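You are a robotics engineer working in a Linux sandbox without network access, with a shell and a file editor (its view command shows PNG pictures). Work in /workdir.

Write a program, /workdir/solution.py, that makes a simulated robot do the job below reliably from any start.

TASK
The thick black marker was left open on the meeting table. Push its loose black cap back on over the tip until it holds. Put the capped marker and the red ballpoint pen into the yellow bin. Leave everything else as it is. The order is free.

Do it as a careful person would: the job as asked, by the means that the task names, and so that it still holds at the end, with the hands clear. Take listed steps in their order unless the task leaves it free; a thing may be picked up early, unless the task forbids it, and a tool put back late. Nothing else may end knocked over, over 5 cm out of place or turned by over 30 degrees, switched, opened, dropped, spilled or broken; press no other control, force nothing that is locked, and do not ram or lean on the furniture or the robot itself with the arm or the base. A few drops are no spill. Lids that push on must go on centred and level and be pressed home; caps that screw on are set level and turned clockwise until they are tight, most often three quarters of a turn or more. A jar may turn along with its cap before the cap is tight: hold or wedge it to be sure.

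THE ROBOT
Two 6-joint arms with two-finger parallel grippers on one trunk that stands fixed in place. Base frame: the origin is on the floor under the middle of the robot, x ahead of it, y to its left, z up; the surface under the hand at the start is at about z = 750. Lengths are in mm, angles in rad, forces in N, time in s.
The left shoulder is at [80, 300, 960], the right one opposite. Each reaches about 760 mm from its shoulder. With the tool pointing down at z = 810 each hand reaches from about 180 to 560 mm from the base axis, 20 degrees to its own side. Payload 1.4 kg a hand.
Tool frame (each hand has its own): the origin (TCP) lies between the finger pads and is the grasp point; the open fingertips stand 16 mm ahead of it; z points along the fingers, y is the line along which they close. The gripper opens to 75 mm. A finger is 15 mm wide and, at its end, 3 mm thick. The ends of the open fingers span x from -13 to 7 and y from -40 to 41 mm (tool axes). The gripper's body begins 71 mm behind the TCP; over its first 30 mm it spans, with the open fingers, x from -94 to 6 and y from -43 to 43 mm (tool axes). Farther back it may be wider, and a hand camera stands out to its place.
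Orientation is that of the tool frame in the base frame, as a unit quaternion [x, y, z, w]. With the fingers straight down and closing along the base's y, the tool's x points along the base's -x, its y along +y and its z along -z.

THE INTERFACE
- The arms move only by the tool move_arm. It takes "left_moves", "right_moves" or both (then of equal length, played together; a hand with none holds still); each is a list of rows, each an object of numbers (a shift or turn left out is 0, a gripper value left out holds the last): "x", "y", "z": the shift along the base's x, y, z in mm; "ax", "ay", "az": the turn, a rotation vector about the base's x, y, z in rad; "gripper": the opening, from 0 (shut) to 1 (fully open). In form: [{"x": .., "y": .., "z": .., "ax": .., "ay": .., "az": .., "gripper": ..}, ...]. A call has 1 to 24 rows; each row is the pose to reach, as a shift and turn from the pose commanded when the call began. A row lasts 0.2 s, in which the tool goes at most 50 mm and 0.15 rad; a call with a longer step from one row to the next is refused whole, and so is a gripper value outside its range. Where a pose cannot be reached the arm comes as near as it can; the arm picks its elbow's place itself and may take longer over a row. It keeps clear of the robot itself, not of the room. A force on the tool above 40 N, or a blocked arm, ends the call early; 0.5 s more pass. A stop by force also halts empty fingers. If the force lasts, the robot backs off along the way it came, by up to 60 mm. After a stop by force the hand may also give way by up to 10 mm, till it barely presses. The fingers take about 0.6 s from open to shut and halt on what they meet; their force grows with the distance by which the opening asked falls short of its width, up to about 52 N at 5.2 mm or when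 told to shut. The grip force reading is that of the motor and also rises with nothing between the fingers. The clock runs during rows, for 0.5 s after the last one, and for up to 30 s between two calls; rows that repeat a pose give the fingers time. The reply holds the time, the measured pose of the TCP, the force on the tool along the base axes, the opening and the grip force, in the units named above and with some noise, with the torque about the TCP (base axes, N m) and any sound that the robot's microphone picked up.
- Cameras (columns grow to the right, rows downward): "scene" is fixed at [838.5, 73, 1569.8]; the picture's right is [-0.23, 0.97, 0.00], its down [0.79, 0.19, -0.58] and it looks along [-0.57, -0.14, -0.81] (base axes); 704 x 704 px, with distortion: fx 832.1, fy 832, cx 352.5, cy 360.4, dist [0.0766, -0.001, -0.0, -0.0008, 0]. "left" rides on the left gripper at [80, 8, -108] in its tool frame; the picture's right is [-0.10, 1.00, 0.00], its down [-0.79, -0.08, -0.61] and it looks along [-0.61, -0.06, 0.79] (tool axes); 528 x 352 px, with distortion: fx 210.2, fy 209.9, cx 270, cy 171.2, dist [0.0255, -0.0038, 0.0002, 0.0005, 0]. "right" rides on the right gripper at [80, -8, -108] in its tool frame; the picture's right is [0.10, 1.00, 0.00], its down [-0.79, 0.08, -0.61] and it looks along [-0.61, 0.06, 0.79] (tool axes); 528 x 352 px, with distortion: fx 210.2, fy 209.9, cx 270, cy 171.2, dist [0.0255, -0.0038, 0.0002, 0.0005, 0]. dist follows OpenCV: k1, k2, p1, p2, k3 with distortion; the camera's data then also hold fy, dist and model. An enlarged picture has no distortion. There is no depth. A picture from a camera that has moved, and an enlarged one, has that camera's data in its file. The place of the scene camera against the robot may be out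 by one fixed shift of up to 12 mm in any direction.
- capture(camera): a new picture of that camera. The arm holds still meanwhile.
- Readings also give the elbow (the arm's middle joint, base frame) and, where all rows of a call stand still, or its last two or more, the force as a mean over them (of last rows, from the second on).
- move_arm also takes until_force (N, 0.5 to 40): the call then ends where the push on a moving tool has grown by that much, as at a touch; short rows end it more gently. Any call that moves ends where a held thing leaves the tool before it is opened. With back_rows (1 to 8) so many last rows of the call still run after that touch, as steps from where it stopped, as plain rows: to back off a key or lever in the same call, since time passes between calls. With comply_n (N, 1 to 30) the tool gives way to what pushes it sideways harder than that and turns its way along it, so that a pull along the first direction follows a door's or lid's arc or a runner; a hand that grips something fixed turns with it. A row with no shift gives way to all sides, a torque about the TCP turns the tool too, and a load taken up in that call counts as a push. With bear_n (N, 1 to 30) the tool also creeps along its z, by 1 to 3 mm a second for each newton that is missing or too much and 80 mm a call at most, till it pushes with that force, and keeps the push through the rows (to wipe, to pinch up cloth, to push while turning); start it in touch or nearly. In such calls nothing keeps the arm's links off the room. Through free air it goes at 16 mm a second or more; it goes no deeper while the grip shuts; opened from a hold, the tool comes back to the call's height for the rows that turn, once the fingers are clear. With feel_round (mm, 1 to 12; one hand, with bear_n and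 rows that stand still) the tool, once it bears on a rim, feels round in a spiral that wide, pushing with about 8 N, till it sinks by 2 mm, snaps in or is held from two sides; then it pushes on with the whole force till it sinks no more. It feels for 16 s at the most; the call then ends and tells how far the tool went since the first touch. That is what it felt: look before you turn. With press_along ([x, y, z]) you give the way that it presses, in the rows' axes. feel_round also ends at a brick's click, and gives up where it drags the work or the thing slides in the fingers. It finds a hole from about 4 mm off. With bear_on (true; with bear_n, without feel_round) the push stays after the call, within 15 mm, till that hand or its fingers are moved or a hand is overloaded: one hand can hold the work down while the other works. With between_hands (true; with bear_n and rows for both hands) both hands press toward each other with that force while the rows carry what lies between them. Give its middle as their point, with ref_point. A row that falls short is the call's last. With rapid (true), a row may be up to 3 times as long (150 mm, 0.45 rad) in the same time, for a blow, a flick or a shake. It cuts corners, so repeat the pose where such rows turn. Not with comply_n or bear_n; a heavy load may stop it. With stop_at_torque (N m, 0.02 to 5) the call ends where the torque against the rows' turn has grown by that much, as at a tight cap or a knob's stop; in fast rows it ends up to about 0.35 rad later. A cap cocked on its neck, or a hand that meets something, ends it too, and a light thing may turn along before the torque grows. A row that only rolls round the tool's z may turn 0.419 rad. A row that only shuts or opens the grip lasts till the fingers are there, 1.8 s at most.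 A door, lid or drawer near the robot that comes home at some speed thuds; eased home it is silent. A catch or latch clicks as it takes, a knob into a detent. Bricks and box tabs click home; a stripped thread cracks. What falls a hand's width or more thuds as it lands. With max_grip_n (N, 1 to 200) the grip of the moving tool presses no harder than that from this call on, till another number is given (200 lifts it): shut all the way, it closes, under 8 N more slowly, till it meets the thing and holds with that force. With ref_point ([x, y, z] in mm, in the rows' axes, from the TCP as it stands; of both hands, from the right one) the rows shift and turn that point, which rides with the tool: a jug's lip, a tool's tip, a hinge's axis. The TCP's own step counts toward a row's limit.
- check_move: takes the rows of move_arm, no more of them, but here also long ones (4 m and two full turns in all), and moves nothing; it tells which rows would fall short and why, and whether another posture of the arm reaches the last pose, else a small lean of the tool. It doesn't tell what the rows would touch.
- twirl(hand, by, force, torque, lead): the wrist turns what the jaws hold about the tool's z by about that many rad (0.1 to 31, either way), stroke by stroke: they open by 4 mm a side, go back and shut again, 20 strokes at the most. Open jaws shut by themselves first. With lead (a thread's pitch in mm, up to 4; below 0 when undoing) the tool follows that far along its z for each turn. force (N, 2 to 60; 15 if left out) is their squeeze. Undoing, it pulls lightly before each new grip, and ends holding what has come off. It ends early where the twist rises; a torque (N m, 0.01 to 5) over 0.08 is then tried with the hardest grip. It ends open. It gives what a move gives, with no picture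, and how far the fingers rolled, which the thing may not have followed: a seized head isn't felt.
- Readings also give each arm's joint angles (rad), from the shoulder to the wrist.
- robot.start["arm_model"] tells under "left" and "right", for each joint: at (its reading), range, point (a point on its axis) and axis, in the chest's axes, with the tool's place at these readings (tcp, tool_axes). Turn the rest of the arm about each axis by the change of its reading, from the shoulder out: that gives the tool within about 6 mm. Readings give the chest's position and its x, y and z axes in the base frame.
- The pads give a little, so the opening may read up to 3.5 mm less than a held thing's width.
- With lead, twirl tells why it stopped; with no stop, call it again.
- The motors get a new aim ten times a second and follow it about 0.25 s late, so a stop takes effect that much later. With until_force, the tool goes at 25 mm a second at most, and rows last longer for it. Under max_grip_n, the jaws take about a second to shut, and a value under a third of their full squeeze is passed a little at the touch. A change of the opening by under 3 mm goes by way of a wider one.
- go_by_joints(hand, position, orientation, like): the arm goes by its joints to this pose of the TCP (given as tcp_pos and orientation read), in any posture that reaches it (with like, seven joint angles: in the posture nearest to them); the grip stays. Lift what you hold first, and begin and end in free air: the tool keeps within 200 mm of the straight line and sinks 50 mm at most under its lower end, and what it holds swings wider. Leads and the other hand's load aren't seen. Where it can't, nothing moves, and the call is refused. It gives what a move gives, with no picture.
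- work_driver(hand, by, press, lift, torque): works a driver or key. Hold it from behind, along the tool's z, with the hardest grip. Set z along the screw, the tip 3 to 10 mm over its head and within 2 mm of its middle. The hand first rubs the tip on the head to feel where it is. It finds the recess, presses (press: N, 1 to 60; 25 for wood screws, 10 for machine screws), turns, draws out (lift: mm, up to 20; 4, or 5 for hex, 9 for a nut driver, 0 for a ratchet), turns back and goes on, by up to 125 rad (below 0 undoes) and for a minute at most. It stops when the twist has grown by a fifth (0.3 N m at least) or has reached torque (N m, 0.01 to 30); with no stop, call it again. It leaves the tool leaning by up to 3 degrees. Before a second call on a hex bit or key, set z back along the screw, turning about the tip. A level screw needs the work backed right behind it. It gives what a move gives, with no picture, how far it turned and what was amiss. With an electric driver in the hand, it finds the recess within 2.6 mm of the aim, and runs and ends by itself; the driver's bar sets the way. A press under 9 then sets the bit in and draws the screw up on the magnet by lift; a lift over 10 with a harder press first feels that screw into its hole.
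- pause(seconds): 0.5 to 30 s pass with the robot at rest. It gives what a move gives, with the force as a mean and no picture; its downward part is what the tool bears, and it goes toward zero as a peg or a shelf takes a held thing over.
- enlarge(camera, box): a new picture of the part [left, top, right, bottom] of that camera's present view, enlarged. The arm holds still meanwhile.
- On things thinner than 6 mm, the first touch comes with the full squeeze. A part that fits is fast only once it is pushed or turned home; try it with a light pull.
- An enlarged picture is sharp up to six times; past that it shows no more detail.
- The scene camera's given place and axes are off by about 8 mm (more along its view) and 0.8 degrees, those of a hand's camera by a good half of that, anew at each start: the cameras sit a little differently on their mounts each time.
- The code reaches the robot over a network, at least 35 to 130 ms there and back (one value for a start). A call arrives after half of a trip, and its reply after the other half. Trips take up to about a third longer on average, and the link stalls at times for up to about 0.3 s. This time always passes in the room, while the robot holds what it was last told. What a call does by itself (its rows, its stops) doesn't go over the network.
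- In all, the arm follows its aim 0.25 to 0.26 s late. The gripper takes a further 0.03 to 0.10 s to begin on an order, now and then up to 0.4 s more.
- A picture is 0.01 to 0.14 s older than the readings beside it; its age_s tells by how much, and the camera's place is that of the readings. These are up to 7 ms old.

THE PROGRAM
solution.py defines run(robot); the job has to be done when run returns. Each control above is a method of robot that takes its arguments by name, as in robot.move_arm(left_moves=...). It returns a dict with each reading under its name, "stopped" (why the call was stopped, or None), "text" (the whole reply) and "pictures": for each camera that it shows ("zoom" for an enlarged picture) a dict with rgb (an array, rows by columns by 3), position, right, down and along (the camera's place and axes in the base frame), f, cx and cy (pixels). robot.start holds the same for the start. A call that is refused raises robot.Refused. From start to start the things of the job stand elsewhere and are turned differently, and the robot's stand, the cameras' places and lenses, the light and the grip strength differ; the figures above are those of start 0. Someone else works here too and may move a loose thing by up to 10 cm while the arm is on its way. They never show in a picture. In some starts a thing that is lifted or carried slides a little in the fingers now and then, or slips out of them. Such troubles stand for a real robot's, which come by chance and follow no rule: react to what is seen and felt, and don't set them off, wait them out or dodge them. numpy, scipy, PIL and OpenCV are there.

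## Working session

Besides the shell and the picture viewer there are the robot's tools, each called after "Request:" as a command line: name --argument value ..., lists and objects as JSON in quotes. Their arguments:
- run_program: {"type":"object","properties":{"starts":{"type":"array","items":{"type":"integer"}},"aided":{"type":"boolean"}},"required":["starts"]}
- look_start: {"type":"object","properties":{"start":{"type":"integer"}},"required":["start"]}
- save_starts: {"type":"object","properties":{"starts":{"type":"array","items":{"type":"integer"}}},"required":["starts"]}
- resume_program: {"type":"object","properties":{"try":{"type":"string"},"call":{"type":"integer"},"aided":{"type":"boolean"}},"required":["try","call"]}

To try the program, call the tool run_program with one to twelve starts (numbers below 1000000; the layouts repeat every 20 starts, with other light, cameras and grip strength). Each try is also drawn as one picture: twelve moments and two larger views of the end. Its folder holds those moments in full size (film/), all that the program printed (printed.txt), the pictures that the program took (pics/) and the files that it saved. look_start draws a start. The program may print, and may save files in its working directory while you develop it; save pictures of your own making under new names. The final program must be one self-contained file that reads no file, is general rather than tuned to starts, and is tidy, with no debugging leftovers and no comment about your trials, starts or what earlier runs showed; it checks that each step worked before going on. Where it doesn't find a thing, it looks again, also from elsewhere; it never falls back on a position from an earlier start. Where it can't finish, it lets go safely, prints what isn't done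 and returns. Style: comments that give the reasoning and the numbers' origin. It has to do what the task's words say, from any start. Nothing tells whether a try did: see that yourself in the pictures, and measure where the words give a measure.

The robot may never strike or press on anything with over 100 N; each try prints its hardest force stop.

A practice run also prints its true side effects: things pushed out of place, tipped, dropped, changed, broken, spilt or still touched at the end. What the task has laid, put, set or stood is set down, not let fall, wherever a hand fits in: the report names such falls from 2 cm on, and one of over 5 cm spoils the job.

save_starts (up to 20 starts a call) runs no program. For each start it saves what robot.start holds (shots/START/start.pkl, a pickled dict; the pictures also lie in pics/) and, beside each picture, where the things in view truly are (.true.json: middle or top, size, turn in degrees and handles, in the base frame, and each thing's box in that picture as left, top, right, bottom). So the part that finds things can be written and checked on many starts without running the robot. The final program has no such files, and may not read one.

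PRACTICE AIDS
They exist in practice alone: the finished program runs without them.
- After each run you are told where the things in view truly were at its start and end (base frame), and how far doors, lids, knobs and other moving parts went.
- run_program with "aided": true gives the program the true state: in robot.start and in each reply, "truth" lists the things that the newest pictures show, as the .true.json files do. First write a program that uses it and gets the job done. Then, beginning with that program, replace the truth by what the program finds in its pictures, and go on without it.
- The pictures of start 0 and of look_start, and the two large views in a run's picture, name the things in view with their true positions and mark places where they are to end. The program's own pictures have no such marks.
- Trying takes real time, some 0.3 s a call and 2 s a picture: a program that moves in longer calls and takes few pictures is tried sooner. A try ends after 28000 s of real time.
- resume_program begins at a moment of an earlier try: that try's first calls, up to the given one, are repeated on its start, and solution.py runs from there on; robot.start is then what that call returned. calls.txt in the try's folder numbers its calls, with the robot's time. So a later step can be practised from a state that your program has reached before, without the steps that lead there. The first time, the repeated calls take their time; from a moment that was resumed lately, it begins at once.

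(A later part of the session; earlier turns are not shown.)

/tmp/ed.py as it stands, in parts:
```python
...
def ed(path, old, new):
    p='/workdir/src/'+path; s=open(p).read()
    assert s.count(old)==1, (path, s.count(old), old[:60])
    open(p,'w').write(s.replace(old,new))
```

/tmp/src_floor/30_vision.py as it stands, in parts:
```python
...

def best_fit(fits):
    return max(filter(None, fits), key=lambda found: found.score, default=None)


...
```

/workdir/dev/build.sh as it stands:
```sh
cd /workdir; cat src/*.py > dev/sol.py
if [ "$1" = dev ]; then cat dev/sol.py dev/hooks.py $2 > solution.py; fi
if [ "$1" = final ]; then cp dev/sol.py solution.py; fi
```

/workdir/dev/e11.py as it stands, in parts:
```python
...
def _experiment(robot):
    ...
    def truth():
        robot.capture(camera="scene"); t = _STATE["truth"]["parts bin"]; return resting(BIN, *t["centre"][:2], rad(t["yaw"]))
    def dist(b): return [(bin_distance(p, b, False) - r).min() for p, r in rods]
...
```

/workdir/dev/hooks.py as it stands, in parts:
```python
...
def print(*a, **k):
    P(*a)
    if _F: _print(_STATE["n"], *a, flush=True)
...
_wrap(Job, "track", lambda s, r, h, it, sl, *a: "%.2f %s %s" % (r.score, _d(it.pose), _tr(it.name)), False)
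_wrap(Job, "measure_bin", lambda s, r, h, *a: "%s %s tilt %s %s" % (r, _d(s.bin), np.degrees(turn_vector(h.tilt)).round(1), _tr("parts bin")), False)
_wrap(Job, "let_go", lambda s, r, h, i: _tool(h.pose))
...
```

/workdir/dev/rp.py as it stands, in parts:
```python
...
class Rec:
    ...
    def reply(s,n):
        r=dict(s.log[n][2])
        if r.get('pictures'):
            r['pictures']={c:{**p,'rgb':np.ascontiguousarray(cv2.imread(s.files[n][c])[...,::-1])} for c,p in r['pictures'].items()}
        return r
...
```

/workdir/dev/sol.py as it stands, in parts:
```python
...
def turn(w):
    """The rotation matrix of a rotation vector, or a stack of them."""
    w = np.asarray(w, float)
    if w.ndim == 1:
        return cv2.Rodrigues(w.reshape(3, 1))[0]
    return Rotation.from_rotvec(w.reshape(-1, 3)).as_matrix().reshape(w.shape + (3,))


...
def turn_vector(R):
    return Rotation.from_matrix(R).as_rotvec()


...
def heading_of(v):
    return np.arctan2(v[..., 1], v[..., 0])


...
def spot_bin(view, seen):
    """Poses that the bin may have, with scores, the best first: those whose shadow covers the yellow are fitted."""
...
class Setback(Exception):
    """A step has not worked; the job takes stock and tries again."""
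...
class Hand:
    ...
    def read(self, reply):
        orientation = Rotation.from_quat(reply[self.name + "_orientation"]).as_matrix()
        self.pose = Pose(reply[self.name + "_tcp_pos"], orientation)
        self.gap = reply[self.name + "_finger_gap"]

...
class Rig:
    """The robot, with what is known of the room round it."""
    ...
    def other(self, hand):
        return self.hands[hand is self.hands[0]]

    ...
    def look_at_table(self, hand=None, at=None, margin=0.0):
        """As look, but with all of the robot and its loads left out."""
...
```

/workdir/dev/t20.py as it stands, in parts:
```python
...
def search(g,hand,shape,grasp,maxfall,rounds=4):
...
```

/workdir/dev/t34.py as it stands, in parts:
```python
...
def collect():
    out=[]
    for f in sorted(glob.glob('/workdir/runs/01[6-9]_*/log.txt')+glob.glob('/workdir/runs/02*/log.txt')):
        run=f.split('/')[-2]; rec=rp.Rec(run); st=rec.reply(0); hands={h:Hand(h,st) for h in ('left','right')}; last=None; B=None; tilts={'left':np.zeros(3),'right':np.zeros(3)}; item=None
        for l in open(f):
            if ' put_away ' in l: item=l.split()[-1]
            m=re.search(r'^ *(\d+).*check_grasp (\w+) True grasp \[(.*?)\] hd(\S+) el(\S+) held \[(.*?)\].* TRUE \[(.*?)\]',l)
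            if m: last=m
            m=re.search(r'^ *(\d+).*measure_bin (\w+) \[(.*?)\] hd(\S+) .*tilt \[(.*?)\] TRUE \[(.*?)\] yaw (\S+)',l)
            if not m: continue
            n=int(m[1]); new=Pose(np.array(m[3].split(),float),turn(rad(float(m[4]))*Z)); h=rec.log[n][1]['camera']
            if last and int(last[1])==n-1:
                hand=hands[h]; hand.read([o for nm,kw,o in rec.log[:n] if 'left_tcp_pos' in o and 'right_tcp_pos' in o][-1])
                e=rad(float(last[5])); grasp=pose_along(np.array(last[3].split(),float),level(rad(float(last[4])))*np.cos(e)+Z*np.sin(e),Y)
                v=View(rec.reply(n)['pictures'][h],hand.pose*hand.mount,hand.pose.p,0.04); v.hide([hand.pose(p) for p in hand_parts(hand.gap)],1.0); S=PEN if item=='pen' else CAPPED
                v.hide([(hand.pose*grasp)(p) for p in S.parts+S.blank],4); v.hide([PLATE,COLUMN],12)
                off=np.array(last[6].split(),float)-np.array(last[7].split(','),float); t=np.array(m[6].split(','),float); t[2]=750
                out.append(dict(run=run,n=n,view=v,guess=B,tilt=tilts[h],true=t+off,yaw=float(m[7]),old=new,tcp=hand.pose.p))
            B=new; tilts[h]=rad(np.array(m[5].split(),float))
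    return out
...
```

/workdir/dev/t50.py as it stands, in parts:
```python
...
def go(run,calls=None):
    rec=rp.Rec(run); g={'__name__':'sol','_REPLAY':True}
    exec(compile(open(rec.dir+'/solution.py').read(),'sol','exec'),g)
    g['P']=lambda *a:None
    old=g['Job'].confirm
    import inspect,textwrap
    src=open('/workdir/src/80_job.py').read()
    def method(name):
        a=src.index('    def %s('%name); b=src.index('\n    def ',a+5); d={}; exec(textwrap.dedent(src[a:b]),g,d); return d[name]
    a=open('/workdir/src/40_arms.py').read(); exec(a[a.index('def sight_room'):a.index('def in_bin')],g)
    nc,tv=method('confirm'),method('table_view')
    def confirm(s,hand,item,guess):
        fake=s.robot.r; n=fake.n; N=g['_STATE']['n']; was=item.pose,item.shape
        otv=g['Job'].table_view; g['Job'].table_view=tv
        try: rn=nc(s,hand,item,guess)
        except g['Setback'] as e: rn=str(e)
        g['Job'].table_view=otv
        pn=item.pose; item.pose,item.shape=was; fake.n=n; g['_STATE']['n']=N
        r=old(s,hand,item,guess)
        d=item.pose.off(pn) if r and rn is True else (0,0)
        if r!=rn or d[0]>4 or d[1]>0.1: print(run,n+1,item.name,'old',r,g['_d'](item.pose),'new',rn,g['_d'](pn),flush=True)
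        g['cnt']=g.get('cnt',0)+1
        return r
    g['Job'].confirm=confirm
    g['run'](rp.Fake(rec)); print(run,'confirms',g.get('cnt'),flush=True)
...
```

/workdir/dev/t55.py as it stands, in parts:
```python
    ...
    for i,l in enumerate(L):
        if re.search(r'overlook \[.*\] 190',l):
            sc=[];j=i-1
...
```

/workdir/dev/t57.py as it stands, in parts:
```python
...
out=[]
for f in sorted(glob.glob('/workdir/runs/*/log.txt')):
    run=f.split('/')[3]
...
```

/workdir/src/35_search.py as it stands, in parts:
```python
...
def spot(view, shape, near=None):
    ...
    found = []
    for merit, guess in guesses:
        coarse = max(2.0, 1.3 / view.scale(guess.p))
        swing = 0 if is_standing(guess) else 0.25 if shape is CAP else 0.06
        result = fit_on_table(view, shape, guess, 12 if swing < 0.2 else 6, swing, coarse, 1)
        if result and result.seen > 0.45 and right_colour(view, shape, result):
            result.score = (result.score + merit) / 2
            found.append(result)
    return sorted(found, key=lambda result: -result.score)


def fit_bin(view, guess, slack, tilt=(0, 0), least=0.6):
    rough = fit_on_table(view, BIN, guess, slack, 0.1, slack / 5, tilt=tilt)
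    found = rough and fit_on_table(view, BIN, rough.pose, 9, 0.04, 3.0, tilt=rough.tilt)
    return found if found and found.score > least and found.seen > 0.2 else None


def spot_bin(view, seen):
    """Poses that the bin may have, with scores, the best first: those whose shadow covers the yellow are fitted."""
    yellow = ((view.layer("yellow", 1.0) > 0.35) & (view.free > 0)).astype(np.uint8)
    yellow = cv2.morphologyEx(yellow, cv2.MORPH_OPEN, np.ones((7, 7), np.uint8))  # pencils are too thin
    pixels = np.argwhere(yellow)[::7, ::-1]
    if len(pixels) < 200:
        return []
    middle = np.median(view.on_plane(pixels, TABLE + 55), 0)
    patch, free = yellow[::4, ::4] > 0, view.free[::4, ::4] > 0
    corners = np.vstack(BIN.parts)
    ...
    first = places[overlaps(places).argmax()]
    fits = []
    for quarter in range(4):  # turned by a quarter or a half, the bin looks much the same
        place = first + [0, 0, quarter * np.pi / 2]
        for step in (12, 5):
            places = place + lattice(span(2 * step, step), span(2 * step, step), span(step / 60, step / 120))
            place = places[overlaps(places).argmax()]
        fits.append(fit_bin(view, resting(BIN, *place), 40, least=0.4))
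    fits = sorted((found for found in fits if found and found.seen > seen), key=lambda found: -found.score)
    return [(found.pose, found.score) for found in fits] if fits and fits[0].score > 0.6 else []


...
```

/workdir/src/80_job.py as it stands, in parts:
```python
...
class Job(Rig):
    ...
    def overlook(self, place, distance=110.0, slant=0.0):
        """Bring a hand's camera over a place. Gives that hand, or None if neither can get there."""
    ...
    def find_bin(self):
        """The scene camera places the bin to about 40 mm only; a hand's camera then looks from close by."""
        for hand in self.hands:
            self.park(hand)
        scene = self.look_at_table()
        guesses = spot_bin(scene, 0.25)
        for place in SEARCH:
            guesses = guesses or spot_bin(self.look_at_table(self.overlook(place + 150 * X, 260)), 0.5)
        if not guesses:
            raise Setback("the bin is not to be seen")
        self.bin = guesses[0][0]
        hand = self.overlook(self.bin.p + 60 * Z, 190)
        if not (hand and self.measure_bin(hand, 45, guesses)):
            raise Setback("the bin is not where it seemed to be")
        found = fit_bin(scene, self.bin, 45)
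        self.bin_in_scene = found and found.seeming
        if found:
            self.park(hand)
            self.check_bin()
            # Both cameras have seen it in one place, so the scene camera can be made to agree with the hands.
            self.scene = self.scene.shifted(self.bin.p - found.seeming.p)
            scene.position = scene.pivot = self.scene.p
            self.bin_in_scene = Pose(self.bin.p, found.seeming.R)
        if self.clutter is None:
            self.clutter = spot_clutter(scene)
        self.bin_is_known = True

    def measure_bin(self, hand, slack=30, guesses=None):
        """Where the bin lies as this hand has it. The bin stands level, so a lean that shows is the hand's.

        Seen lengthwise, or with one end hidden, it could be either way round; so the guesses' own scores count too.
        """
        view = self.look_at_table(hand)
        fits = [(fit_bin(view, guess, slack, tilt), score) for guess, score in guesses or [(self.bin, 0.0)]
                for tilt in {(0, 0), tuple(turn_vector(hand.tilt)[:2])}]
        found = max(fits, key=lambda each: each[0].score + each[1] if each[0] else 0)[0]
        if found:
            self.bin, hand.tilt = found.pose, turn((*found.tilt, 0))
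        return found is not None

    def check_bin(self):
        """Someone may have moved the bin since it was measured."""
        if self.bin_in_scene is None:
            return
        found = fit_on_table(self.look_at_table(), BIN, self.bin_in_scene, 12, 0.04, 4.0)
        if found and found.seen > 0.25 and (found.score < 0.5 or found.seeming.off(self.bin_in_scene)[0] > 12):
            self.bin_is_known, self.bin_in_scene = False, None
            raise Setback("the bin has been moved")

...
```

```bash
cd /workdir/dev && cat > t58.py <<'EOF'
from dv import *
from rp import Rec
import re,sys,time
class R: pass
seen=set(); res=[]
runs=sorted(glob.glob('/workdir/runs/*/log.txt'))[::-1]
part=int(sys.argv[1])
for f in runs[part::2]:
    run=f.split('/')[3]
    if int(run[:3])<20: continue
    L=open(f).read().splitlines()
    ns=[int(l.split()[0]) for l in L if re.search(r'overlook \[.*\] 190',l)]
    try: rec=Rec(run)
    except Exception: continue
    if not rec.log[0][2].get('truth'): continue
    r=R(); r.start=rec.reply(0); g=None
    for n in ns:
        name,kw,rep=rec.log[n]
        tb=[t for t in rep.get('truth') or [] if t['name']=='parts bin']
        if name!='capture' or kw['camera']!='scene' or not tb: continue
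        key=(run.split('start')[1],round(tb[0]['centre'][0]/8),round(tb[0]['centre'][1]/8))
        if key in seen: continue
        seen.add(key)
        g=g or Rig(r)
        for k in range(n,-1,-1):
            if 'left_tcp_pos' in rec.log[k][2]:
                for h in g.hands: h.read(rec.log[k][2])
                break
        r.capture=lambda camera: rec.reply(n)
        t0=time.time(); fits=spot_bin(g.look_at_table(),0.25); dt=time.time()-t0
        yaw=tb[0]['yaw']; d=lambda p,y: abs((np.degrees(heading_of(p.axis))-y+180)%360-180)
        ri=max([(s,np.linalg.norm(p.p[:2]-tb[0]['centre'][:2])) for p,s in fits if d(p,yaw)<15],default=(0,0))
        wr=max([s for p,s in fits if d(p,yaw)>=15],default=0)
        res.append((ri[0]-wr,ri[0],ri[1],dt,run,n,tb[0]['centre'][:2],yaw))
res.sort()
print(len(res),'dt',np.mean([x[3] for x in res]),'pos err',np.percentile([x[2] for x in res],[50,90,100]))
for x in res[:12]: print('%.2f right %.2f off %.0f dt %.1f'%x[:4],x[4:])
EOF
(timeout 570 python t58.py 0 > /tmp/o0 2>&1 & timeout 570 python t58.py 1 > /tmp/o1 2>&1; wait); cat /tmp/o0 /tmp/o1
```

```text
85 dt 1.50913685910842 pos err [14.36675596 25.06356444 39.08952811]
0.05 right 0.95 off 11 dt 1.5 ('034_start97', 1, [509.0, 26.0], -174.0)
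0.10 right 0.92 off 20 dt 1.3 ('035_start57', 1, [509.0, 26.0], -174.0)
0.14 right 0.92 off 18 dt 1.5 ('035_start57', 35, [494.0, 29.0], -174.0)
0.15 right 0.92 off 8 dt 1.6 ('029_start37', 1, [509.0, 26.0], -174.0)
0.18 right 0.88 off 24 dt 1.6 ('021_start51', 1, [532.0, -18.0], -9.0)
0.18 right 0.91 off 14 dt 1.5 ('032_start39', 6, [530.0, -11.0], -87.0)
0.19 right 0.94 off 18 dt 1.6 ('035_start57', 167, [488.0, 1.0], -173.0)
0.19 right 0.80 off 10 dt 1.5 ('026_start6', 1, [581.0, -41.0], 103.0)
0.20 right 0.89 off 15 dt 1.4 ('035_start77', 139, [475.0, 47.0], -173.0)
0.20 right 0.94 off 11 dt 1.6 ('032_start39', 52, [540.0, -2.0], -86.0)
0.20 right 0.92 off 10 dt 1.8 ('032_start39', 74, [534.0, -14.0], -86.0)
0.21 right 0.92 off 17 dt 1.4 ('033_start39', 97, [515.0, 99.0], -83.0)
77 dt 1.4202599556415112 pos err [13.34647985 38.21050736 41.56308309]
-0.00 right 0.94 off 15 dt 1.4 ('033_start57', 23, [547.0, 28.0], -173.0)
0.01 right 0.97 off 19 dt 1.4 ('033_start57', 74, [551.0, 53.0], -175.0)
0.01 right 0.95 off 2 dt 1.5 ('033_start37', 72, [556.0, 51.0], -176.0)
0.02 right 0.88 off 9 dt 1.3 ('033_start37', 22, [534.0, 18.0], -173.0)
0.02 right 0.95 off 0 dt 1.3 ('033_start37', 97, [552.0, 33.0], -173.0)
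0.02 right 0.98 off 17 dt 1.3 ('033_start57', 100, [558.0, 33.0], -172.0)
0.03 right 0.92 off 16 dt 1.7 ('033_start57', 48, [531.0, 36.0], -174.0)
0.07 right 0.75 off 11 dt 1.5 ('033_start0', 54, [584.0, 18.0], -94.0)
0.07 right 0.90 off 9 dt 1.6 ('032_start37', 20, [525.0, 16.0], -173.0)
0.08 right 0.75 off 11 dt 1.4 ('033_start0', 78, [590.0, 4.0], -93.0)
0.08 right 0.90 off 8 dt 1.3 ('033_start37', 46, [521.0, 28.0], -175.0)
0.10 right 0.92 off 20 dt 1.6 ('033_start57', 1, [509.0, 26.0], -174.0)
```

```bash
cd /workdir && cat > /tmp/e5.py <<'EOF'
import sys,re; sys.path.insert(0,'/tmp')
from ed import ed
def cut(path,a,b,new):
    p='/workdir/src/'+path; s=open(p).read(); i=s.index(a); j=s.index(b,i); open(p,'w').write(s[:i]+new+s[j:])
ed('35_search.py','''    """Poses that the bin may have, with scores, the best first: those whose shadow covers the yellow are fitted."""''',
'''    """How the bin may lie, the best first: the poses whose shadow covers the yellow patch are fitted."""''')
ed('35_search.py','''    fits = sorted((found for found in fits if found and found.seen > seen), key=lambda found: -found.score)
    return [(found.pose, found.score) for found in fits] if fits and fits[0].score > 0.6 else []
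''','''    fits = ranked(found for found in fits if found and found.seen > seen)
    return fits if fits and fits[0].score > 0.6 else []
''')
ed('35_search.py','''    return sorted(found, key=lambda result: -result.score)
''','''    return ranked(found)
''')
ed('30_vision.py','''def best_fit(fits):
''','''def ranked(fits):
    return sorted(fits, key=lambda found: -found.score)


def best_fit(fits):
''')
ed('80_job.py','''        self.bin = guesses[0][0]
        hand = self.overlook(self.bin.p + 60 * Z, 190)
        if not (hand and self.measure_bin(hand, 45, guesses)):
            raise Setback("the bin is not where it seemed to be")
''','''        self.bin = guesses[0].pose
        for _ in range(3):  # seen lengthwise, or with one end hidden, it could be either way round
            hand = self.overlook(self.bin.p + 60 * Z, 190)
            guesses = hand and self.measure_bin(hand, 45, guesses)
            if not guesses:
                raise Setback("the bin is not where it seemed to be")
            if all(other.score < guesses[0].score - 0.15 for other in guesses[1:]):
                break
''')
cut('80_job.py','    def measure_bin','    def check_bin','''    def measure_bin(self, hand, slack=30, guesses=()):
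        """Where the bin lies as this hand has it. The bin stands level, so a lean that shows is the hand's.

        Gives the guesses that are borne out, the best first, with the new score added to each one's own.
        """
        view, fits = self.look_at_table(hand), []
        for pose, score in [(each.pose, each.score) for each in guesses] or [(self.bin, 0.0)]:
            found = best_fit(fit_bin(view, pose, slack, tilt) for tilt in {(0, 0), tuple(turn_vector(hand.tilt)[:2])})
            if found:
                found.score += score
                fits = ranked(fits + [found])
        if fits:
            self.bin, hand.tilt = fits[0].pose, turn((*fits[0].tilt, 0))
        return fits

''')
EOF
python /tmp/e5.py; sed -i 's/"%s %s tilt %s %s" % (r, _d(s.bin)/"%s %s tilt %s %s" % ("True " + " ".join("%.2f" % x.score for x in r) if r else False, _d(s.bin)/' dev/hooks.py; bash dev/build.sh dev; python dev/lint.py; sed -n 50,105p src/80_job.py
```

```text
unused def run
        hand, pose = choice
        self.outlooks.append((pose * hand.mount).p)
        self.go(hand, pose, None if hand.item else OPEN)
        return hand

    # ---- the bin

    def find_bin(self):
        """The scene camera places the bin to about 40 mm only; a hand's camera then looks from close by."""
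        for hand in self.hands:
            self.park(hand)
        scene = self.look_at_table()
        guesses = spot_bin(scene, 0.25)
        for place in SEARCH:
            guesses = guesses or spot_bin(self.look_at_table(self.overlook(place + 150 * X, 260)), 0.5)
        if not guesses:
            raise Setback("the bin is not to be seen")
        self.bin = guesses[0].pose
        for _ in range(3):  # seen lengthwise, or with one end hidden, it could be either way round
            hand = self.overlook(self.bin.p + 60 * Z, 190)
            guesses = hand and self.measure_bin(hand, 45, guesses)
            if not guesses:
                raise Setback("the bin is not where it seemed to be")
            if all(other.score < guesses[0].score - 0.15 for other in guesses[1:]):
                break
        found = fit_bin(scene, self.bin, 45)
        self.bin_in_scene = found and found.seeming
        if found:
            self.park(hand)
            self.check_bin()
            # Both cameras have seen it in one place, so the scene camera can be made to agree with the hands.
            self.scene = self.scene.shifted(self.bin.p - found.seeming.p)
            scene.position = scene.pivot = self.scene.p
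            self.bin_in_scene = Pose(self.bin.p, found.seeming.R)
        if self.clutter is None:
            self.clutter = spot_clutter(scene)
        self.bin_is_known = True

    def measure_bin(self, hand, slack=30, guesses=()):
        """Where the bin lies as this hand has it. The bin stands level, so a lean that shows is the hand's.

        Gives the guesses that are borne out, the best first, with the new score added to each one's own.
        """
        view, fits = self.look_at_table(hand), []
        for pose, score in [(each.pose, each.score) for each in guesses] or [(self.bin, 0.0)]:
            found = best_fit(fit_bin(view, pose, slack, tilt) for tilt in {(0, 0), tuple(turn_vector(hand.tilt)[:2])})
            if found:
                found.score += score
                fits = ranked(fits + [found])
        if fits:
            self.bin, hand.tilt = fits[0].pose, turn((*fits[0].tilt, 0))
        return fits

    def check_bin(self):
        """Someone may have moved the bin since it was measured."""
        if self.bin_in_scene is None:
```

Request:
run_program --starts '[183,184,185,186,187,188,189,190,191,192,193,197]'

```text
start 183: the program ran to its end; ended at 323 s after 180 calls; force stops 0; side effects: none; picture: runs/036_start183/film.png
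truly, at the start (base frame, mm): permanent marker middle [369.0, 102.0, 758.0], turned -97.0 degrees; parts bin middle [617.0, -105.0, 805.0], turned 4.0 degrees; ballpoint pen middle [424.0, -237.0, 755.0], turned -70.0 degrees; red pen button middle [358.0, -262.0, 755.0], slid to -0.0 (shut 0.0, open 5.0); pencil middle [510.0, 169.0, 754.0], turned -85.0 degrees; marker cap middle [351.0, -100.0, 771.0], turned -90.0 degrees; ballpoint pen middle [620.0, 595.0, 755.0], turned 169.0 degrees; cable box lid middle [756.0, -100.0, 748.0], turned to -0.0 degrees (shut 0.0, open 105.0)
truly, at the end (base frame, mm): permanent marker middle [565.0, -48.0, 765.0], turned 79.0 degrees; parts bin middle [558.0, -62.0, 805.0], turned 5.0 degrees; ballpoint pen middle [569.0, -21.0, 761.0], turned -103.0 degrees; pencil middle [510.0, 169.0, 754.0], turned -85.0 degrees; red pen button middle [500.0, -7.0, 761.0], slid to -0.0 (shut 0.0, open 5.0); marker cap middle [619.0, -57.0, 764.0], turned -101.0 degrees; cable box lid middle [756.0, -100.0, 748.0], turned to -0.0 degrees (shut 0.0, open 105.0)
truly, parts that move: red pen button slides from 0 (shut) to 5 (open) mm: -0 at the start, -0 to -0 on the way, -0 at the end; cable box lid turns from 0 (shut) to 105 (open) degrees: -0 at the start, -0 to -0 on the way, -0 at the end
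7 Setback: the bin has been moved.

start 184: the program ran to its end; ended at 343 s after 190 calls; force stops 0; side effects: none; picture: runs/036_start184/film.png
truly, at the start (base frame, mm): permanent marker middle [369.0, 152.0, 758.0], turned -97.0 degrees; parts bin middle [591.0, -94.0, 805.0], turned -93.0 degrees; ballpoint pen middle [424.0, -187.0, 755.0], turned -70.0 degrees; red pen button middle [358.0, -212.0, 755.0], slid to -0.0 (shut 0.0, open 5.0); pencil middle [510.0, 219.0, 754.0], turned -85.0 degrees; marker cap middle [351.0, -50.0, 771.0], turned -90.0 degrees; ballpoint pen middle [620.0, 645.0, 755.0], turned 169.0 degrees
truly, at the end (base frame, mm): permanent marker middle [617.0, -38.0, 765.0], turned -7.0 degrees; parts bin middle [596.0, -38.0, 805.0], turned -94.0 degrees; ballpoint pen middle [637.0, -33.0, 761.0], turned -10.0 degrees; pencil middle [510.0, 219.0, 754.0], turned -85.0 degrees; marker cap middle [611.0, -92.0, 766.0], turned -7.0 degrees; red pen button middle [626.0, -102.0, 761.0], slid to -0.0 (shut 0.0, open 5.0); ballpoint pen middle [620.0, 645.0, 755.0], turned 169.0 degrees
truly, parts that move: red pen button slides from 0 (shut) to 5 (open) mm: -0 at the start, -0 to -0 on the way, -0 at the end; cable box lid turns from 0 (shut) to 105 (open) degrees: -0 at the start, -0 to -0 on the way, -0 at the end
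7 Setback: the bin has been moved.

start 185: the program ran to its end; ended at 316 s after 187 calls; force stops 0; side effects: none; picture: runs/036_start185/film.png
truly, at the start (base frame, mm): permanent marker middle [369.0, 152.0, 758.0], turned -97.0 degrees; parts bin middle [631.0, -134.0, 805.0], turned 83.0 degrees; ballpoint pen middle [424.0, -187.0, 755.0], turned -70.0 degrees; red pen button middle [358.0, -212.0, 755.0], slid to -0.0 (shut 0.0, open 5.0); pencil middle [510.0, 219.0, 754.0], turned -85.0 degrees; marker cap middle [351.0, -50.0, 771.0], turned -90.0 degrees; ballpoint pen middle [620.0, 645.0, 755.0], turned 169.0 degrees
truly, at the end (base frame, mm): permanent marker middle [668.0, -143.0, 765.0], turned 171.0 degrees; parts bin middle [632.0, -134.0, 805.0], turned 83.0 degrees; ballpoint pen middle [693.0, -135.0, 761.0], turned -5.0 degrees; pencil middle [510.0, 219.0, 754.0], turned -85.0 degrees; red pen button middle [686.0, -205.0, 761.0], slid to -0.0 (shut 0.0, open 5.0); marker cap middle [675.0, -89.0, 766.0], turned 171.0 degrees
truly, parts that move: red pen button slides from 0 (shut) to 5 (open) mm: -0 at the start, -0 to -0 on the way, -0 at the end; cable box lid turns from 0 (shut) to 105 (open) degrees: -0 at the start, -0 to -0 on the way, -0 at the end

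start 186: the program ran to its end; ended at 337 s after 195 calls; force stops 0; side effects: none; picture: runs/036_start186/film.png
truly, at the start (base frame, mm): permanent marker middle [319.0, 202.0, 758.0], turned -97.0 degrees; parts bin middle [581.0, -41.0, 805.0], turned 103.0 degrees; ballpoint pen middle [374.0, -137.0, 755.0], turned -70.0 degrees; pencil middle [460.0, 269.0, 754.0], turned -85.0 degrees; red pen button middle [308.0, -162.0, 755.0], slid to -0.0 (shut 0.0, open 5.0); marker cap middle [301.0, 0.0, 771.0], turned -90.0 degrees
truly, at the end (base frame, mm): permanent marker middle [612.0, -39.0, 764.0], turned 15.0 degrees; parts bin middle [581.0, -40.0, 805.0], turned 102.0 degrees; ballpoint pen middle [629.0, -34.0, 761.0], turned -165.0 degrees; pencil middle [460.0, 269.0, 754.0], turned -85.0 degrees; marker cap middle [627.0, -92.0, 764.0], turned -165.0 degrees; red pen button middle [610.0, 34.0, 761.0], slid to -0.0 (shut 0.0, open 5.0)
truly, parts that move: red pen button slides from 0 (shut) to 5 (open) mm: -0 at the start, -0 to -0 on the way, -0 at the end; cable box lid turns from 0 (shut) to 105 (open) degrees: -0 at the start, -0 to -0 on the way, -0 at the end

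start 187: the program ran to its end; ended at 326 s after 181 calls; force stops 0; side effects: none; picture: runs/036_start187/film.png
truly, at the start (base frame, mm): permanent marker middle [369.0, 152.0, 758.0], turned -97.0 degrees; parts bin middle [542.0, -11.0, 805.0], turned 0.0 degrees; ballpoint pen middle [424.0, -187.0, 755.0], turned -70.0 degrees; red pen button middle [358.0, -212.0, 755.0], slid to -0.0 (shut 0.0, open 5.0); pencil middle [510.0, 219.0, 754.0], turned -85.0 degrees; marker cap middle [351.0, -50.0, 771.0], turned -90.0 degrees; ballpoint pen middle [620.0, 645.0, 755.0], turned 169.0 degrees
truly, at the end (base frame, mm): permanent marker middle [548.0, 14.0, 765.0], turned -98.0 degrees; parts bin middle [543.0, -10.0, 805.0], turned 0.0 degrees; ballpoint pen middle [548.0, 33.0, 761.0], turned -101.0 degrees; pencil middle [510.0, 219.0, 754.0], turned -85.0 degrees; red pen button middle [479.0, 45.0, 761.0], slid to -0.0 (shut 0.0, open 5.0); marker cap middle [602.0, 6.0, 764.0], turned -98.0 degrees
truly, parts that move: red pen button slides from 0 (shut) to 5 (open) mm: -0 at the start, -0 to -0 on the way, -0 at the end; cable box lid turns from 0 (shut) to 105 (open) degrees: -0 at the start, -0 to -0 on the way, -0 at the end

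start 188: the program ran to its end; ended at 290 s after 166 calls; force stops 0; side effects: none; picture: runs/036_start188/film.png
truly, at the start (base frame, mm): permanent marker middle [369.0, 152.0, 758.0], turned -97.0 degrees; parts bin middle [620.0, -154.0, 805.0], turned 108.0 degrees; ballpoint pen middle [424.0, -187.0, 755.0], turned -70.0 degrees; red pen button middle [358.0, -212.0, 755.0], slid to -0.0 (shut 0.0, open 5.0); pencil middle [510.0, 219.0, 754.0], turned -85.0 degrees; marker cap middle [351.0, -50.0, 771.0], turned -90.0 degrees; ballpoint pen middle [620.0, 645.0, 755.0], turned 169.0 degrees
truly, at the end (base frame, mm): permanent marker middle [655.0, -144.0, 765.0], turned 19.0 degrees; parts bin middle [620.0, -154.0, 805.0], turned 109.0 degrees; ballpoint pen middle [670.0, -138.0, 761.0], turned -161.0 degrees; pencil middle [510.0, 219.0, 754.0], turned -85.0 degrees; marker cap middle [636.0, -93.0, 764.0], turned 19.0 degrees; red pen button middle [646.0, -72.0, 761.0], slid to -0.0 (shut 0.0, open 5.0)
truly, parts that move: red pen button slides from 0 (shut) to 5 (open) mm: -0 at the start, -0 to -0 on the way, -0 at the end; cable box lid turns from 0 (shut) to 105 (open) degrees: -0 at the start, -0 to -0 on the way, -0 at the end

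start 189: the program ran to its end; ended at 285 s after 164 calls; force stops 0; side effects: none; picture: runs/036_start189/film.png
truly, at the start (base frame, mm): permanent marker middle [319.0, 152.0, 758.0], turned -97.0 degrees; parts bin middle [489.0, -22.0, 805.0], turned -87.0 degrees; ballpoint pen middle [374.0, -187.0, 755.0], turned -70.0 degrees; pencil middle [460.0, 219.0, 754.0], turned -85.0 degrees; red pen button middle [308.0, -212.0, 755.0], slid to -0.0 (shut 0.0, open 5.0); marker cap middle [301.0, -50.0, 771.0], turned -90.0 degrees; ballpoint pen middle [570.0, 645.0, 755.0], turned 169.0 degrees; cable box lid middle [706.0, -50.0, 748.0], turned to -0.0 degrees (shut 0.0, open 105.0); white pen button middle [688.0, 605.0, 755.0], slid to -0.0 (shut 0.0, open 5.0)
truly, at the end (base frame, mm): permanent marker middle [488.0, -15.0, 765.0], turned -4.0 degrees; parts bin middle [483.0, -20.0, 805.0], turned -88.0 degrees; ballpoint pen middle [515.0, -10.0, 761.0], turned -3.0 degrees; pencil middle [460.0, 219.0, 754.0], turned -85.0 degrees; marker cap middle [486.0, -70.0, 764.0], turned 176.0 degrees; red pen button middle [512.0, -80.0, 761.0], slid to -0.0 (shut 0.0, open 5.0); cable box lid middle [706.0, -50.0, 748.0], turned to -0.0 degrees (shut 0.0, open 105.0)
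truly, parts that move: red pen button slides from 0 (shut) to 5 (open) mm: -0 at the start, -0 to -0 on the way, -0 at the end; cable box lid turns from 0 (shut) to 105 (open) degrees: -0 at the start, -0 to -0 on the way, -0 at the end; white pen button slides from 0 (shut) to 5 (open) mm: -0 at the start, -0 to -0 on the way, -0 at the end

start 190: the program ran to its end; ended at 305 s after 173 calls; force stops 0; side effects: none; picture: runs/036_start190/film.png
truly, at the start (base frame, mm): permanent marker middle [369.0, 202.0, 758.0], turned -97.0 degrees; parts bin middle [557.0, -6.0, 805.0], turned -4.0 degrees; ballpoint pen middle [424.0, -137.0, 755.0], turned -70.0 degrees; pencil middle [510.0, 269.0, 754.0], turned -85.0 degrees; red pen button middle [358.0, -162.0, 755.0], slid to -0.0 (shut 0.0, open 5.0); marker cap middle [351.0, 0.0, 771.0], turned -90.0 degrees
truly, at the end (base frame, mm): permanent marker middle [557.0, -42.0, 765.0], turned 77.0 degrees; parts bin middle [557.0, -6.0, 805.0], turned -4.0 degrees; ballpoint pen middle [578.0, 25.0, 761.0], turned -94.0 degrees; pencil middle [510.0, 269.0, 754.0], turned -85.0 degrees; red pen button middle [508.0, 28.0, 761.0], slid to -0.0 (shut 0.0, open 5.0); marker cap middle [610.0, -54.0, 764.0], turned -103.0 degrees
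truly, parts that move: red pen button slides from 0 (shut) to 5 (open) mm: -0 at the start, -0 to -0 on the way, -0 at the end; cable box lid turns from 0 (shut) to 105 (open) degrees: -0 at the start, -0 to -0 on the way, -0 at the end

start 191: the program ran to its end; ended at 293 s after 172 calls; force stops 0; side effects: none; picture: runs/036_start191/film.png
truly, at the start (base frame, mm): permanent marker middle [319.0, 102.0, 758.0], turned -97.0 degrees; parts bin middle [532.0, -18.0, 805.0], turned -9.0 degrees; ballpoint pen middle [374.0, -237.0, 755.0], turned -70.0 degrees; red pen button middle [308.0, -262.0, 755.0], slid to -0.0 (shut 0.0, open 5.0); pencil middle [460.0, 169.0, 754.0], turned -85.0 degrees; marker cap middle [301.0, -100.0, 771.0], turned -90.0 degrees; ballpoint pen middle [570.0, 595.0, 755.0], turned 169.0 degrees; cable box lid middle [706.0, -100.0, 748.0], turned to -0.0 degrees (shut 0.0, open 105.0); ballpoint pen middle [657.0, 618.0, 755.0], turned 26.0 degrees; clear pen button middle [584.0, 665.0, 755.0], slid to -0.0 (shut 0.0, open 5.0)
truly, at the end (base frame, mm): permanent marker middle [534.0, -43.0, 765.0], turned 92.0 degrees; parts bin middle [532.0, -16.0, 805.0], turned -9.0 degrees; ballpoint pen middle [533.0, 18.0, 761.0], turned -107.0 degrees; pencil middle [460.0, 169.0, 754.0], turned -85.0 degrees; red pen button middle [465.0, 37.0, 761.0], slid to -0.0 (shut 0.0, open 5.0); marker cap middle [589.0, -42.0, 764.0], turned -88.0 degrees; cable box lid middle [706.0, -100.0, 748.0], turned to -0.0 degrees (shut 0.0, open 105.0)
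truly, parts that move: red pen button slides from 0 (shut) to 5 (open) mm: -0 at the start, -0 to -0 on the way, -0 at the end; cable box lid turns from 0 (shut) to 105 (open) degrees: -0 at the start, -0 to -0 on the way, -0 at the end; clear pen button slides from 0 (shut) to 5 (open) mm: -0 at the start, -0 to -0 on the way, -0 at the end

start 192: the program ran to its end; ended at 308 s after 178 calls; force stops 0; side effects: none; picture: runs/036_start192/film.png
truly, at the start (base frame, mm): permanent marker middle [319.0, 152.0, 758.0], turned -97.0 degrees; parts bin middle [579.0, -124.0, 805.0], turned 74.0 degrees; ballpoint pen middle [374.0, -187.0, 755.0], turned -70.0 degrees; pencil middle [460.0, 219.0, 754.0], turned -85.0 degrees; red pen button middle [308.0, -212.0, 755.0], slid to -0.0 (shut 0.0, open 5.0); marker cap middle [301.0, -50.0, 771.0], turned -90.0 degrees; ballpoint pen middle [570.0, 645.0, 755.0], turned 169.0 degrees; cable box lid middle [706.0, -50.0, 748.0], turned to -0.0 degrees (shut 0.0, open 105.0); white pen button middle [688.0, 605.0, 755.0], slid to -0.0 (shut 0.0, open 5.0)
truly, at the end (base frame, mm): permanent marker middle [599.0, -137.0, 765.0], turned 164.0 degrees; parts bin middle [577.0, -123.0, 805.0], turned 74.0 degrees; ballpoint pen middle [615.0, -140.0, 761.0], turned -17.0 degrees; pencil middle [460.0, 219.0, 754.0], turned -85.0 degrees; red pen button middle [596.0, -207.0, 761.0], slid to -0.0 (shut 0.0, open 5.0); marker cap middle [613.0, -84.0, 764.0], turned -16.0 degrees; cable box lid middle [706.0, -50.0, 748.0], turned to -0.0 degrees (shut 0.0, open 105.0); white pen button middle [688.0, 605.0, 755.0], slid to -0.0 (shut 0.0, open 5.0)
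truly, parts that move: red pen button slides from 0 (shut) to 5 (open) mm: -0 at the start, -0 to -0 on the way, -0 at the end; cable box lid turns from 0 (shut) to 105 (open) degrees: -0 at the start, -0 to -0 on the way, -0 at the end; white pen button slides from 0 (shut) to 5 (open) mm: -0 at the start, -0 to -0 on the way, -0 at the end

start 193: the program ran to its end; ended at 306 s after 181 calls; force stops 0; side effects: none; picture: runs/036_start193/film.png
truly, at the start (base frame, mm): permanent marker middle [319.0, 102.0, 758.0], turned -97.0 degrees; parts bin middle [588.0, -139.0, 805.0], turned -93.0 degrees; ballpoint pen middle [374.0, -237.0, 755.0], turned -70.0 degrees; red pen button middle [308.0, -262.0, 755.0], slid to -0.0 (shut 0.0, open 5.0); pencil middle [460.0, 169.0, 754.0], turned -85.0 degrees; marker cap middle [301.0, -100.0, 771.0], turned -90.0 degrees; ballpoint pen middle [570.0, 595.0, 755.0], turned 169.0 degrees; cable box lid middle [706.0, -100.0, 748.0], turned to -0.0 degrees (shut 0.0, open 105.0); ballpoint pen middle [657.0, 618.0, 755.0], turned 26.0 degrees; clear pen button middle [584.0, 665.0, 755.0], slid to -0.0 (shut 0.0, open 5.0)
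truly, at the end (base frame, mm): permanent marker middle [540.0, -81.0, 764.0], turned -11.0 degrees; parts bin middle [527.0, -90.0, 805.0], turned -94.0 degrees; ballpoint pen middle [562.0, -86.0, 761.0], turned -12.0 degrees; pencil middle [460.0, 169.0, 754.0], turned -85.0 degrees; marker cap middle [530.0, -135.0, 764.0], turned 169.0 degrees; red pen button middle [548.0, -155.0, 761.0], slid to -0.0 (shut 0.0, open 5.0); cable box lid middle [706.0, -100.0, 748.0], turned to -0.0 degrees (shut 0.0, open 105.0)
truly, parts that move: red pen button slides from 0 (shut) to 5 (open) mm: -0 at the start, -0 to -0 on the way, -0 at the end; cable box lid turns from 0 (shut) to 105 (open) degrees: -0 at the start, -0 to -0 on the way, -0 at the end; clear pen button slides from 0 (shut) to 5 (open) mm: -0 at the start, -0 to -0 on the way, -0 at the end; white pen button slides from 0 (shut) to 5 (open) mm: -0 at the start, -0 to -0 on the way, -0 at the end
6 Setback: the bin has been moved.

start 197: the program ran to its end; ended at 307 s after 185 calls; force stops 0; side effects: none; picture: runs/036_start197/film.png
truly, at the start (base frame, mm): permanent marker middle [319.0, 202.0, 758.0], turned -97.0 degrees; parts bin middle [509.0, 26.0, 805.0], turned -174.0 degrees; ballpoint pen middle [374.0, -137.0, 755.0], turned -70.0 degrees; pencil middle [460.0, 269.0, 754.0], turned -85.0 degrees; red pen button middle [308.0, -162.0, 755.0], slid to -0.0 (shut 0.0, open 5.0); marker cap middle [301.0, 0.0, 771.0], turned -90.0 degrees; cable box lid middle [706.0, 0.0, 748.0], turned to -0.0 degrees (shut 0.0, open 105.0)
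truly, at the end (base frame, mm): permanent marker middle [515.0, -6.0, 764.0], turned 99.0 degrees; parts bin middle [511.0, 24.0, 805.0], turned -174.0 degrees; ballpoint pen middle [510.0, 55.0, 761.0], turned -74.0 degrees; pencil middle [460.0, 269.0, 754.0], turned -85.0 degrees; red pen button middle [443.0, 34.0, 761.0], slid to -0.0 (shut 0.0, open 5.0); marker cap middle [569.0, 4.0, 764.0], turned -81.0 degrees; usb charger middle [704.0, 55.0, 685.0], turned -90.0 degrees; cable box lid middle [706.0, 0.0, 748.0], turned to -0.0 degrees (shut 0.0, open 105.0)
truly, parts that move: red pen button slides from 0 (shut) to 5 (open) mm: -0 at the start, -0 to -0 on the way, -0 at the end; cable box lid turns from 0 (shut) to 105 (open) degrees: -0 at the start, -0 to -0 on the way, -0 at the end
```

View /workdir/runs/036_start185/film.png

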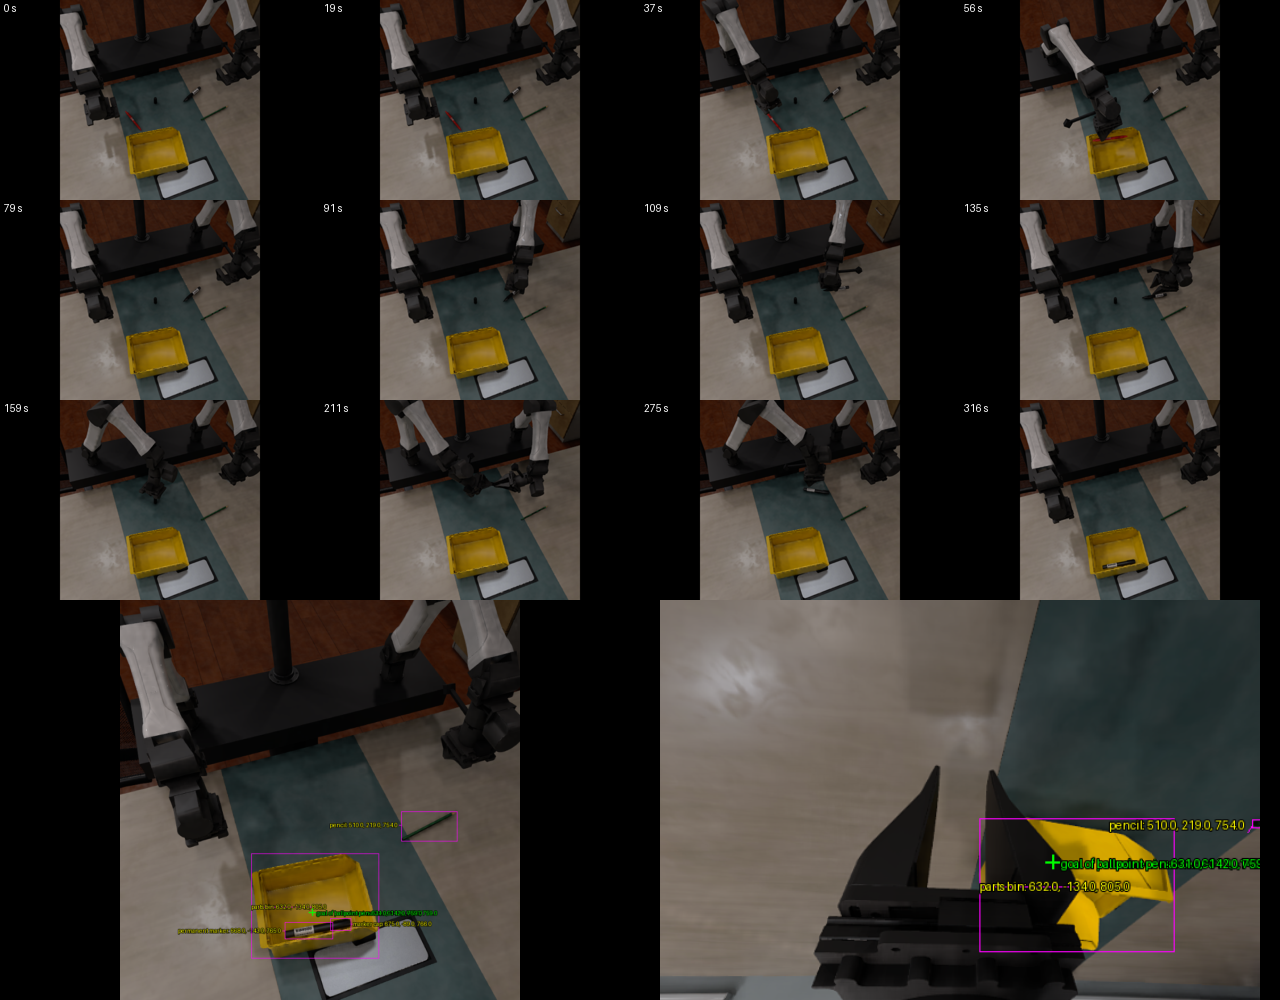

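```bash
cd /workdir && cat src/10_geometry.py; sed -n 1,62p src/40_arms.py; cat dev/score.py | head -40
```

```text
"""Put the cap on the black marker, then lay the marker and the red pen into the yellow bin.

There is no depth picture, and the soft arms' readings are off by millimetres and degrees. So everything
is found by laying the outline of its known shape over a picture: the scene camera gives a hint, and the
camera of the hand that is to act gives the place. Each step ends with a check; a step that has not worked
raises Setback, after which the job takes stock and goes on from what it finds.

Lengths are in mm and angles in rad, in the base frame unless a comment says otherwise.
"""
import collections
import itertools

import cv2
import numpy as np
from scipy.spatial.distance import cdist
from scipy.spatial.transform import Rotation

X, Y, Z = np.eye(3)
rad = np.radians
TABLE = 750.0  # height of the table top, as given


# ---------------------------------------------------------------- geometry

def unit(v):
    v = np.asarray(v, float)
    return v / np.maximum(np.linalg.norm(v, axis=-1, keepdims=True), 1e-9)


def turn(w):
    """The rotation matrix of a rotation vector, or a stack of them."""
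    w = np.asarray(w, float)
    if w.ndim == 1:
        return cv2.Rodrigues(w.reshape(3, 1))[0]
    return Rotation.from_rotvec(w.reshape(-1, 3)).as_matrix().reshape(w.shape + (3,))


def turn_about(axis, angle):
    return turn(np.asarray(angle, float)[..., None] * axis)


def rotate(R, v):
    return (R @ np.asarray(v, float)[..., None])[..., 0]


def turn_vector(R):
    return Rotation.from_matrix(R).as_rotvec()


def turn_onto(a, b):
    """The smallest rotation that takes direction a onto direction b."""
    return turn(unit(np.cross(a, b)) * np.arctan2(np.linalg.norm(np.cross(a, b)), np.dot(a, b)))


def heading_of(v):
    return np.arctan2(v[..., 1], v[..., 0])


def wrap(angle):
    return (angle + np.pi) % (2 * np.pi) - np.pi


def across(v, axis):
    """The part of v that is square to the unit vector axis."""
    return v - axis * np.dot(v, axis)


def lattice(*axes):
    return np.array(list(itertools.product(*axes)), float)


def box(xs, ys, zs):
    return lattice(xs, ys, zs)


def span(half, step):
    n = int(round(half / step))
    return np.arange(-n, n + 1) * step


class Pose:
    """A rigid placement, or a stack of them. Calling it maps points; a * b chains two."""

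    def __init__(self, p=(0, 0, 0), R=None):
        self.p = np.array(p, float)
        self.R = np.eye(3) if R is None else np.array(R, float)
        if self.p.ndim > 1 or self.R.ndim > 2:
            size = np.broadcast_shapes(self.p.shape[:-1], self.R.shape[:-2])
            self.p, self.R = np.broadcast_to(self.p, size + (3,)), np.broadcast_to(self.R, size + (3, 3))

    def __call__(self, points):
        points = np.asarray(points, float)
        return points @ self.R.swapaxes(-1, -2) + (self.p[..., None, :] if points.ndim > 1 else self.p)

    def __mul__(self, other):
        return Pose(self.p + rotate(self.R, other.p), self.R @ other.R)

    def __getitem__(self, index):
        return Pose(self.p[index], self.R[index])

    def inverse(self):
        back = self.R.swapaxes(-1, -2)
        return Pose(-rotate(back, self.p), back)

    def shifted(self, d):
        return Pose(self.p + d, self.R)

    def turned(self, R, about):
        return Pose(about + rotate(R, self.p - about), R @ self.R)

    def toward(self, other, share):
        w = turn_vector(other.R @ self.R.T)
        return Pose(self.p + share * (other.p - self.p), turn(share * w) @ self.R)

    def off(self, other):
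        """Distance (mm) and angle (rad) to another pose."""
        return np.linalg.norm(other.p - self.p), np.linalg.norm(turn_vector(other.R @ self.R.T))

    @property
    def axis(self):
        """Pens, marker and cap have their length along their own x."""
        return self.R[..., 0]


def pose_along(p, axis, side):
    """A pose with its x along axis and its y as near to side as can be."""
    x = unit(axis)
    y = unit(across(np.asarray(side, float), x))
    return Pose(p, np.column_stack([x, y, np.cross(x, y)]))


def stack(poses):
    return Pose([pose.p for pose in poses], [pose.R for pose in poses])


def angle_about(axis, a, b):
    """The angle from a to b, seen along axis."""
    return np.arctan2(np.cross(a, b) @ axis, (a * b).sum(-1) - (a @ axis) * (b @ axis))


# ---------------------------------------------------------------- the arms and the room round them

MOVING_JOINTS = [0, 1, 3, 4, 5, 6]  # the third of the seven readings is a stand-in
# Friction makes each joint trail its order. This is how far (rad) it stays behind after turning back,
# measured as order less reading; at the shoulder it amounts to 11 mm.
BACKLASH = np.array([0.006, 0.022, 0.016, 0.014, 0.010, 0.010])
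SIDE = {"left": 1, "right": -1}
PLATE = box((-40, 178), (-420, 420), (825, 893))  # what the arms stand on, measured in the scene pictures
COLUMN = box((-35, 75), (-45, 45), (893, 1700))


class Arm:
    """Kinematics from the given arm model: a swivel, three parallel hinges, a side hinge and a roll."""

    def __init__(self, model, chest):
        self.at = np.array(model["at"])[MOVING_JOINTS]
        self.range = np.array(model["range"])[MOVING_JOINTS]
        self.axes = unit(np.array(model["axis"])[MOVING_JOINTS])
        self.points = np.array(model["point"])[MOVING_JOINTS] + chest
        self.tool = Pose(np.array(model["tcp"]) + chest,
                         Rotation.from_matrix(np.array(model["tool_axes"]).T).as_matrix())
        # The last two axes meet in the wrist.
        self.wrist = self.points[5] + self.axes[5] * ((self.points[4] - self.points[5]) @ self.axes[5])

    def forward(self, joints):
        pose = Pose()
        for axis, point, angle in zip(self.axes, self.points, np.moveaxis(joints - self.at, -1, 0)):
            pose = pose * Pose().turned(turn_about(axis, angle), point)
        return pose * self.tool

    def solve(self, tool):
        """For tool poses: the joints, how far (rad) they stay from their limits, and balls that cover the arm."""
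        swivel_axis, hinge, _, _, side_axis, roll_axis = self.axes
        foot, shoulder, elbow, knuckle, housing, _ = self.points
        wrist = tool(self.tool.inverse()(self.wrist))
        swivel = angle_about(swivel_axis, self.wrist - foot, wrist - foot)
        back = turn_about(swivel_axis, -swivel)
        rest = back @ tool.R @ self.tool.R.T
        pointing = rotate(rest, roll_axis)
        zero = np.arctan2(hinge @ roll_axis, hinge @ np.cross(side_axis, roll_axis))
        way = np.sign(np.cos(zero))
        side = way * (np.arcsin(np.clip(pointing @ hinge, -1, 1)) - np.arcsin(hinge @ roll_axis))
        side_turn = turn_about(side_axis, side)
        pitch = angle_about(hinge, rotate(side_turn, roll_axis), pointing)
        pitch_turn = turn_about(hinge, pitch)
        roll = angle_about(roll_axis, side_axis, rotate((pitch_turn @ side_turn).swapaxes(-1, -2) @ rest, side_axis))
        goal = foot + rotate(back, wrist - foot) - rotate(pitch_turn, self.wrist - knuckle) - shoulder
        upper, fore = elbow - shoulder, knuckle - elbow
        a, b, c = np.linalg.norm(upper), np.linalg.norm(fore), np.linalg.norm(goal, axis=-1)
        bend = np.arccos(np.clip((c * c - a * a - b * b) / (2 * a * b), -1, 1)) - angle_about(hinge, upper, fore)
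        lift = angle_about(hinge, upper + rotate(turn_about(hinge, bend), fore), goal)
        joints = self.at + wrap(np.stack([swivel, lift, bend, pitch - lift - bend, side, roll], -1))
        spare = np.minimum(joints - self.range[:, 0], self.range[:, 1] - joints).min(-1)
        spare = np.minimum(spare, (a + b - c) / 100)  # near full stretch, count 10 mm of reach as 0.1 rad
        elbow_now = shoulder + rotate(turn_about(hinge, lift), upper)
        centres = [shoulder + 0 * goal, (shoulder + elbow_now) / 2]
        centres += [elbow_now + share * (shoulder + goal - elbow_now) for share in (0, 0.25, 0.5, 0.75, 1)]
        centres.append(shoulder + goal + rotate(pitch_turn, housing - knuckle))
        centres = np.stack(centres, -2) - foot
        return joints, spare, foot + centres @ back
"""summary per run from the log"""
import sys,glob,re
for d in sorted(sum([glob.glob(f'/workdir/runs/{p}*') for p in sys.argv[1:]],[])):
    L=open(d+'/log.txt').read()
    print(d[-3:],'laydowns',L.count('lay_down'),'rooms',re.findall(r'place_in_bin.*room (\S+)',L),'measures',L.count('> measure '),'setbacks',L.count('Setback'),L.splitlines()[-1])
```

```bash
cd /workdir && rm -rf /tmp/src_run036 && cp -r src /tmp/src_run036 && bash dev/build.sh final && python dev/lint.py && python -c "import ast;ast.parse(open('solution.py').read())" && grep -n "open(\|pickle\|truth\|print(" solution.py; wc -l solution.py
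```

```text
unused def run
1916:            print(f"Setback: {setback}.")
1938:            print(f"Not done: {name}.")
1942 solution.py
```

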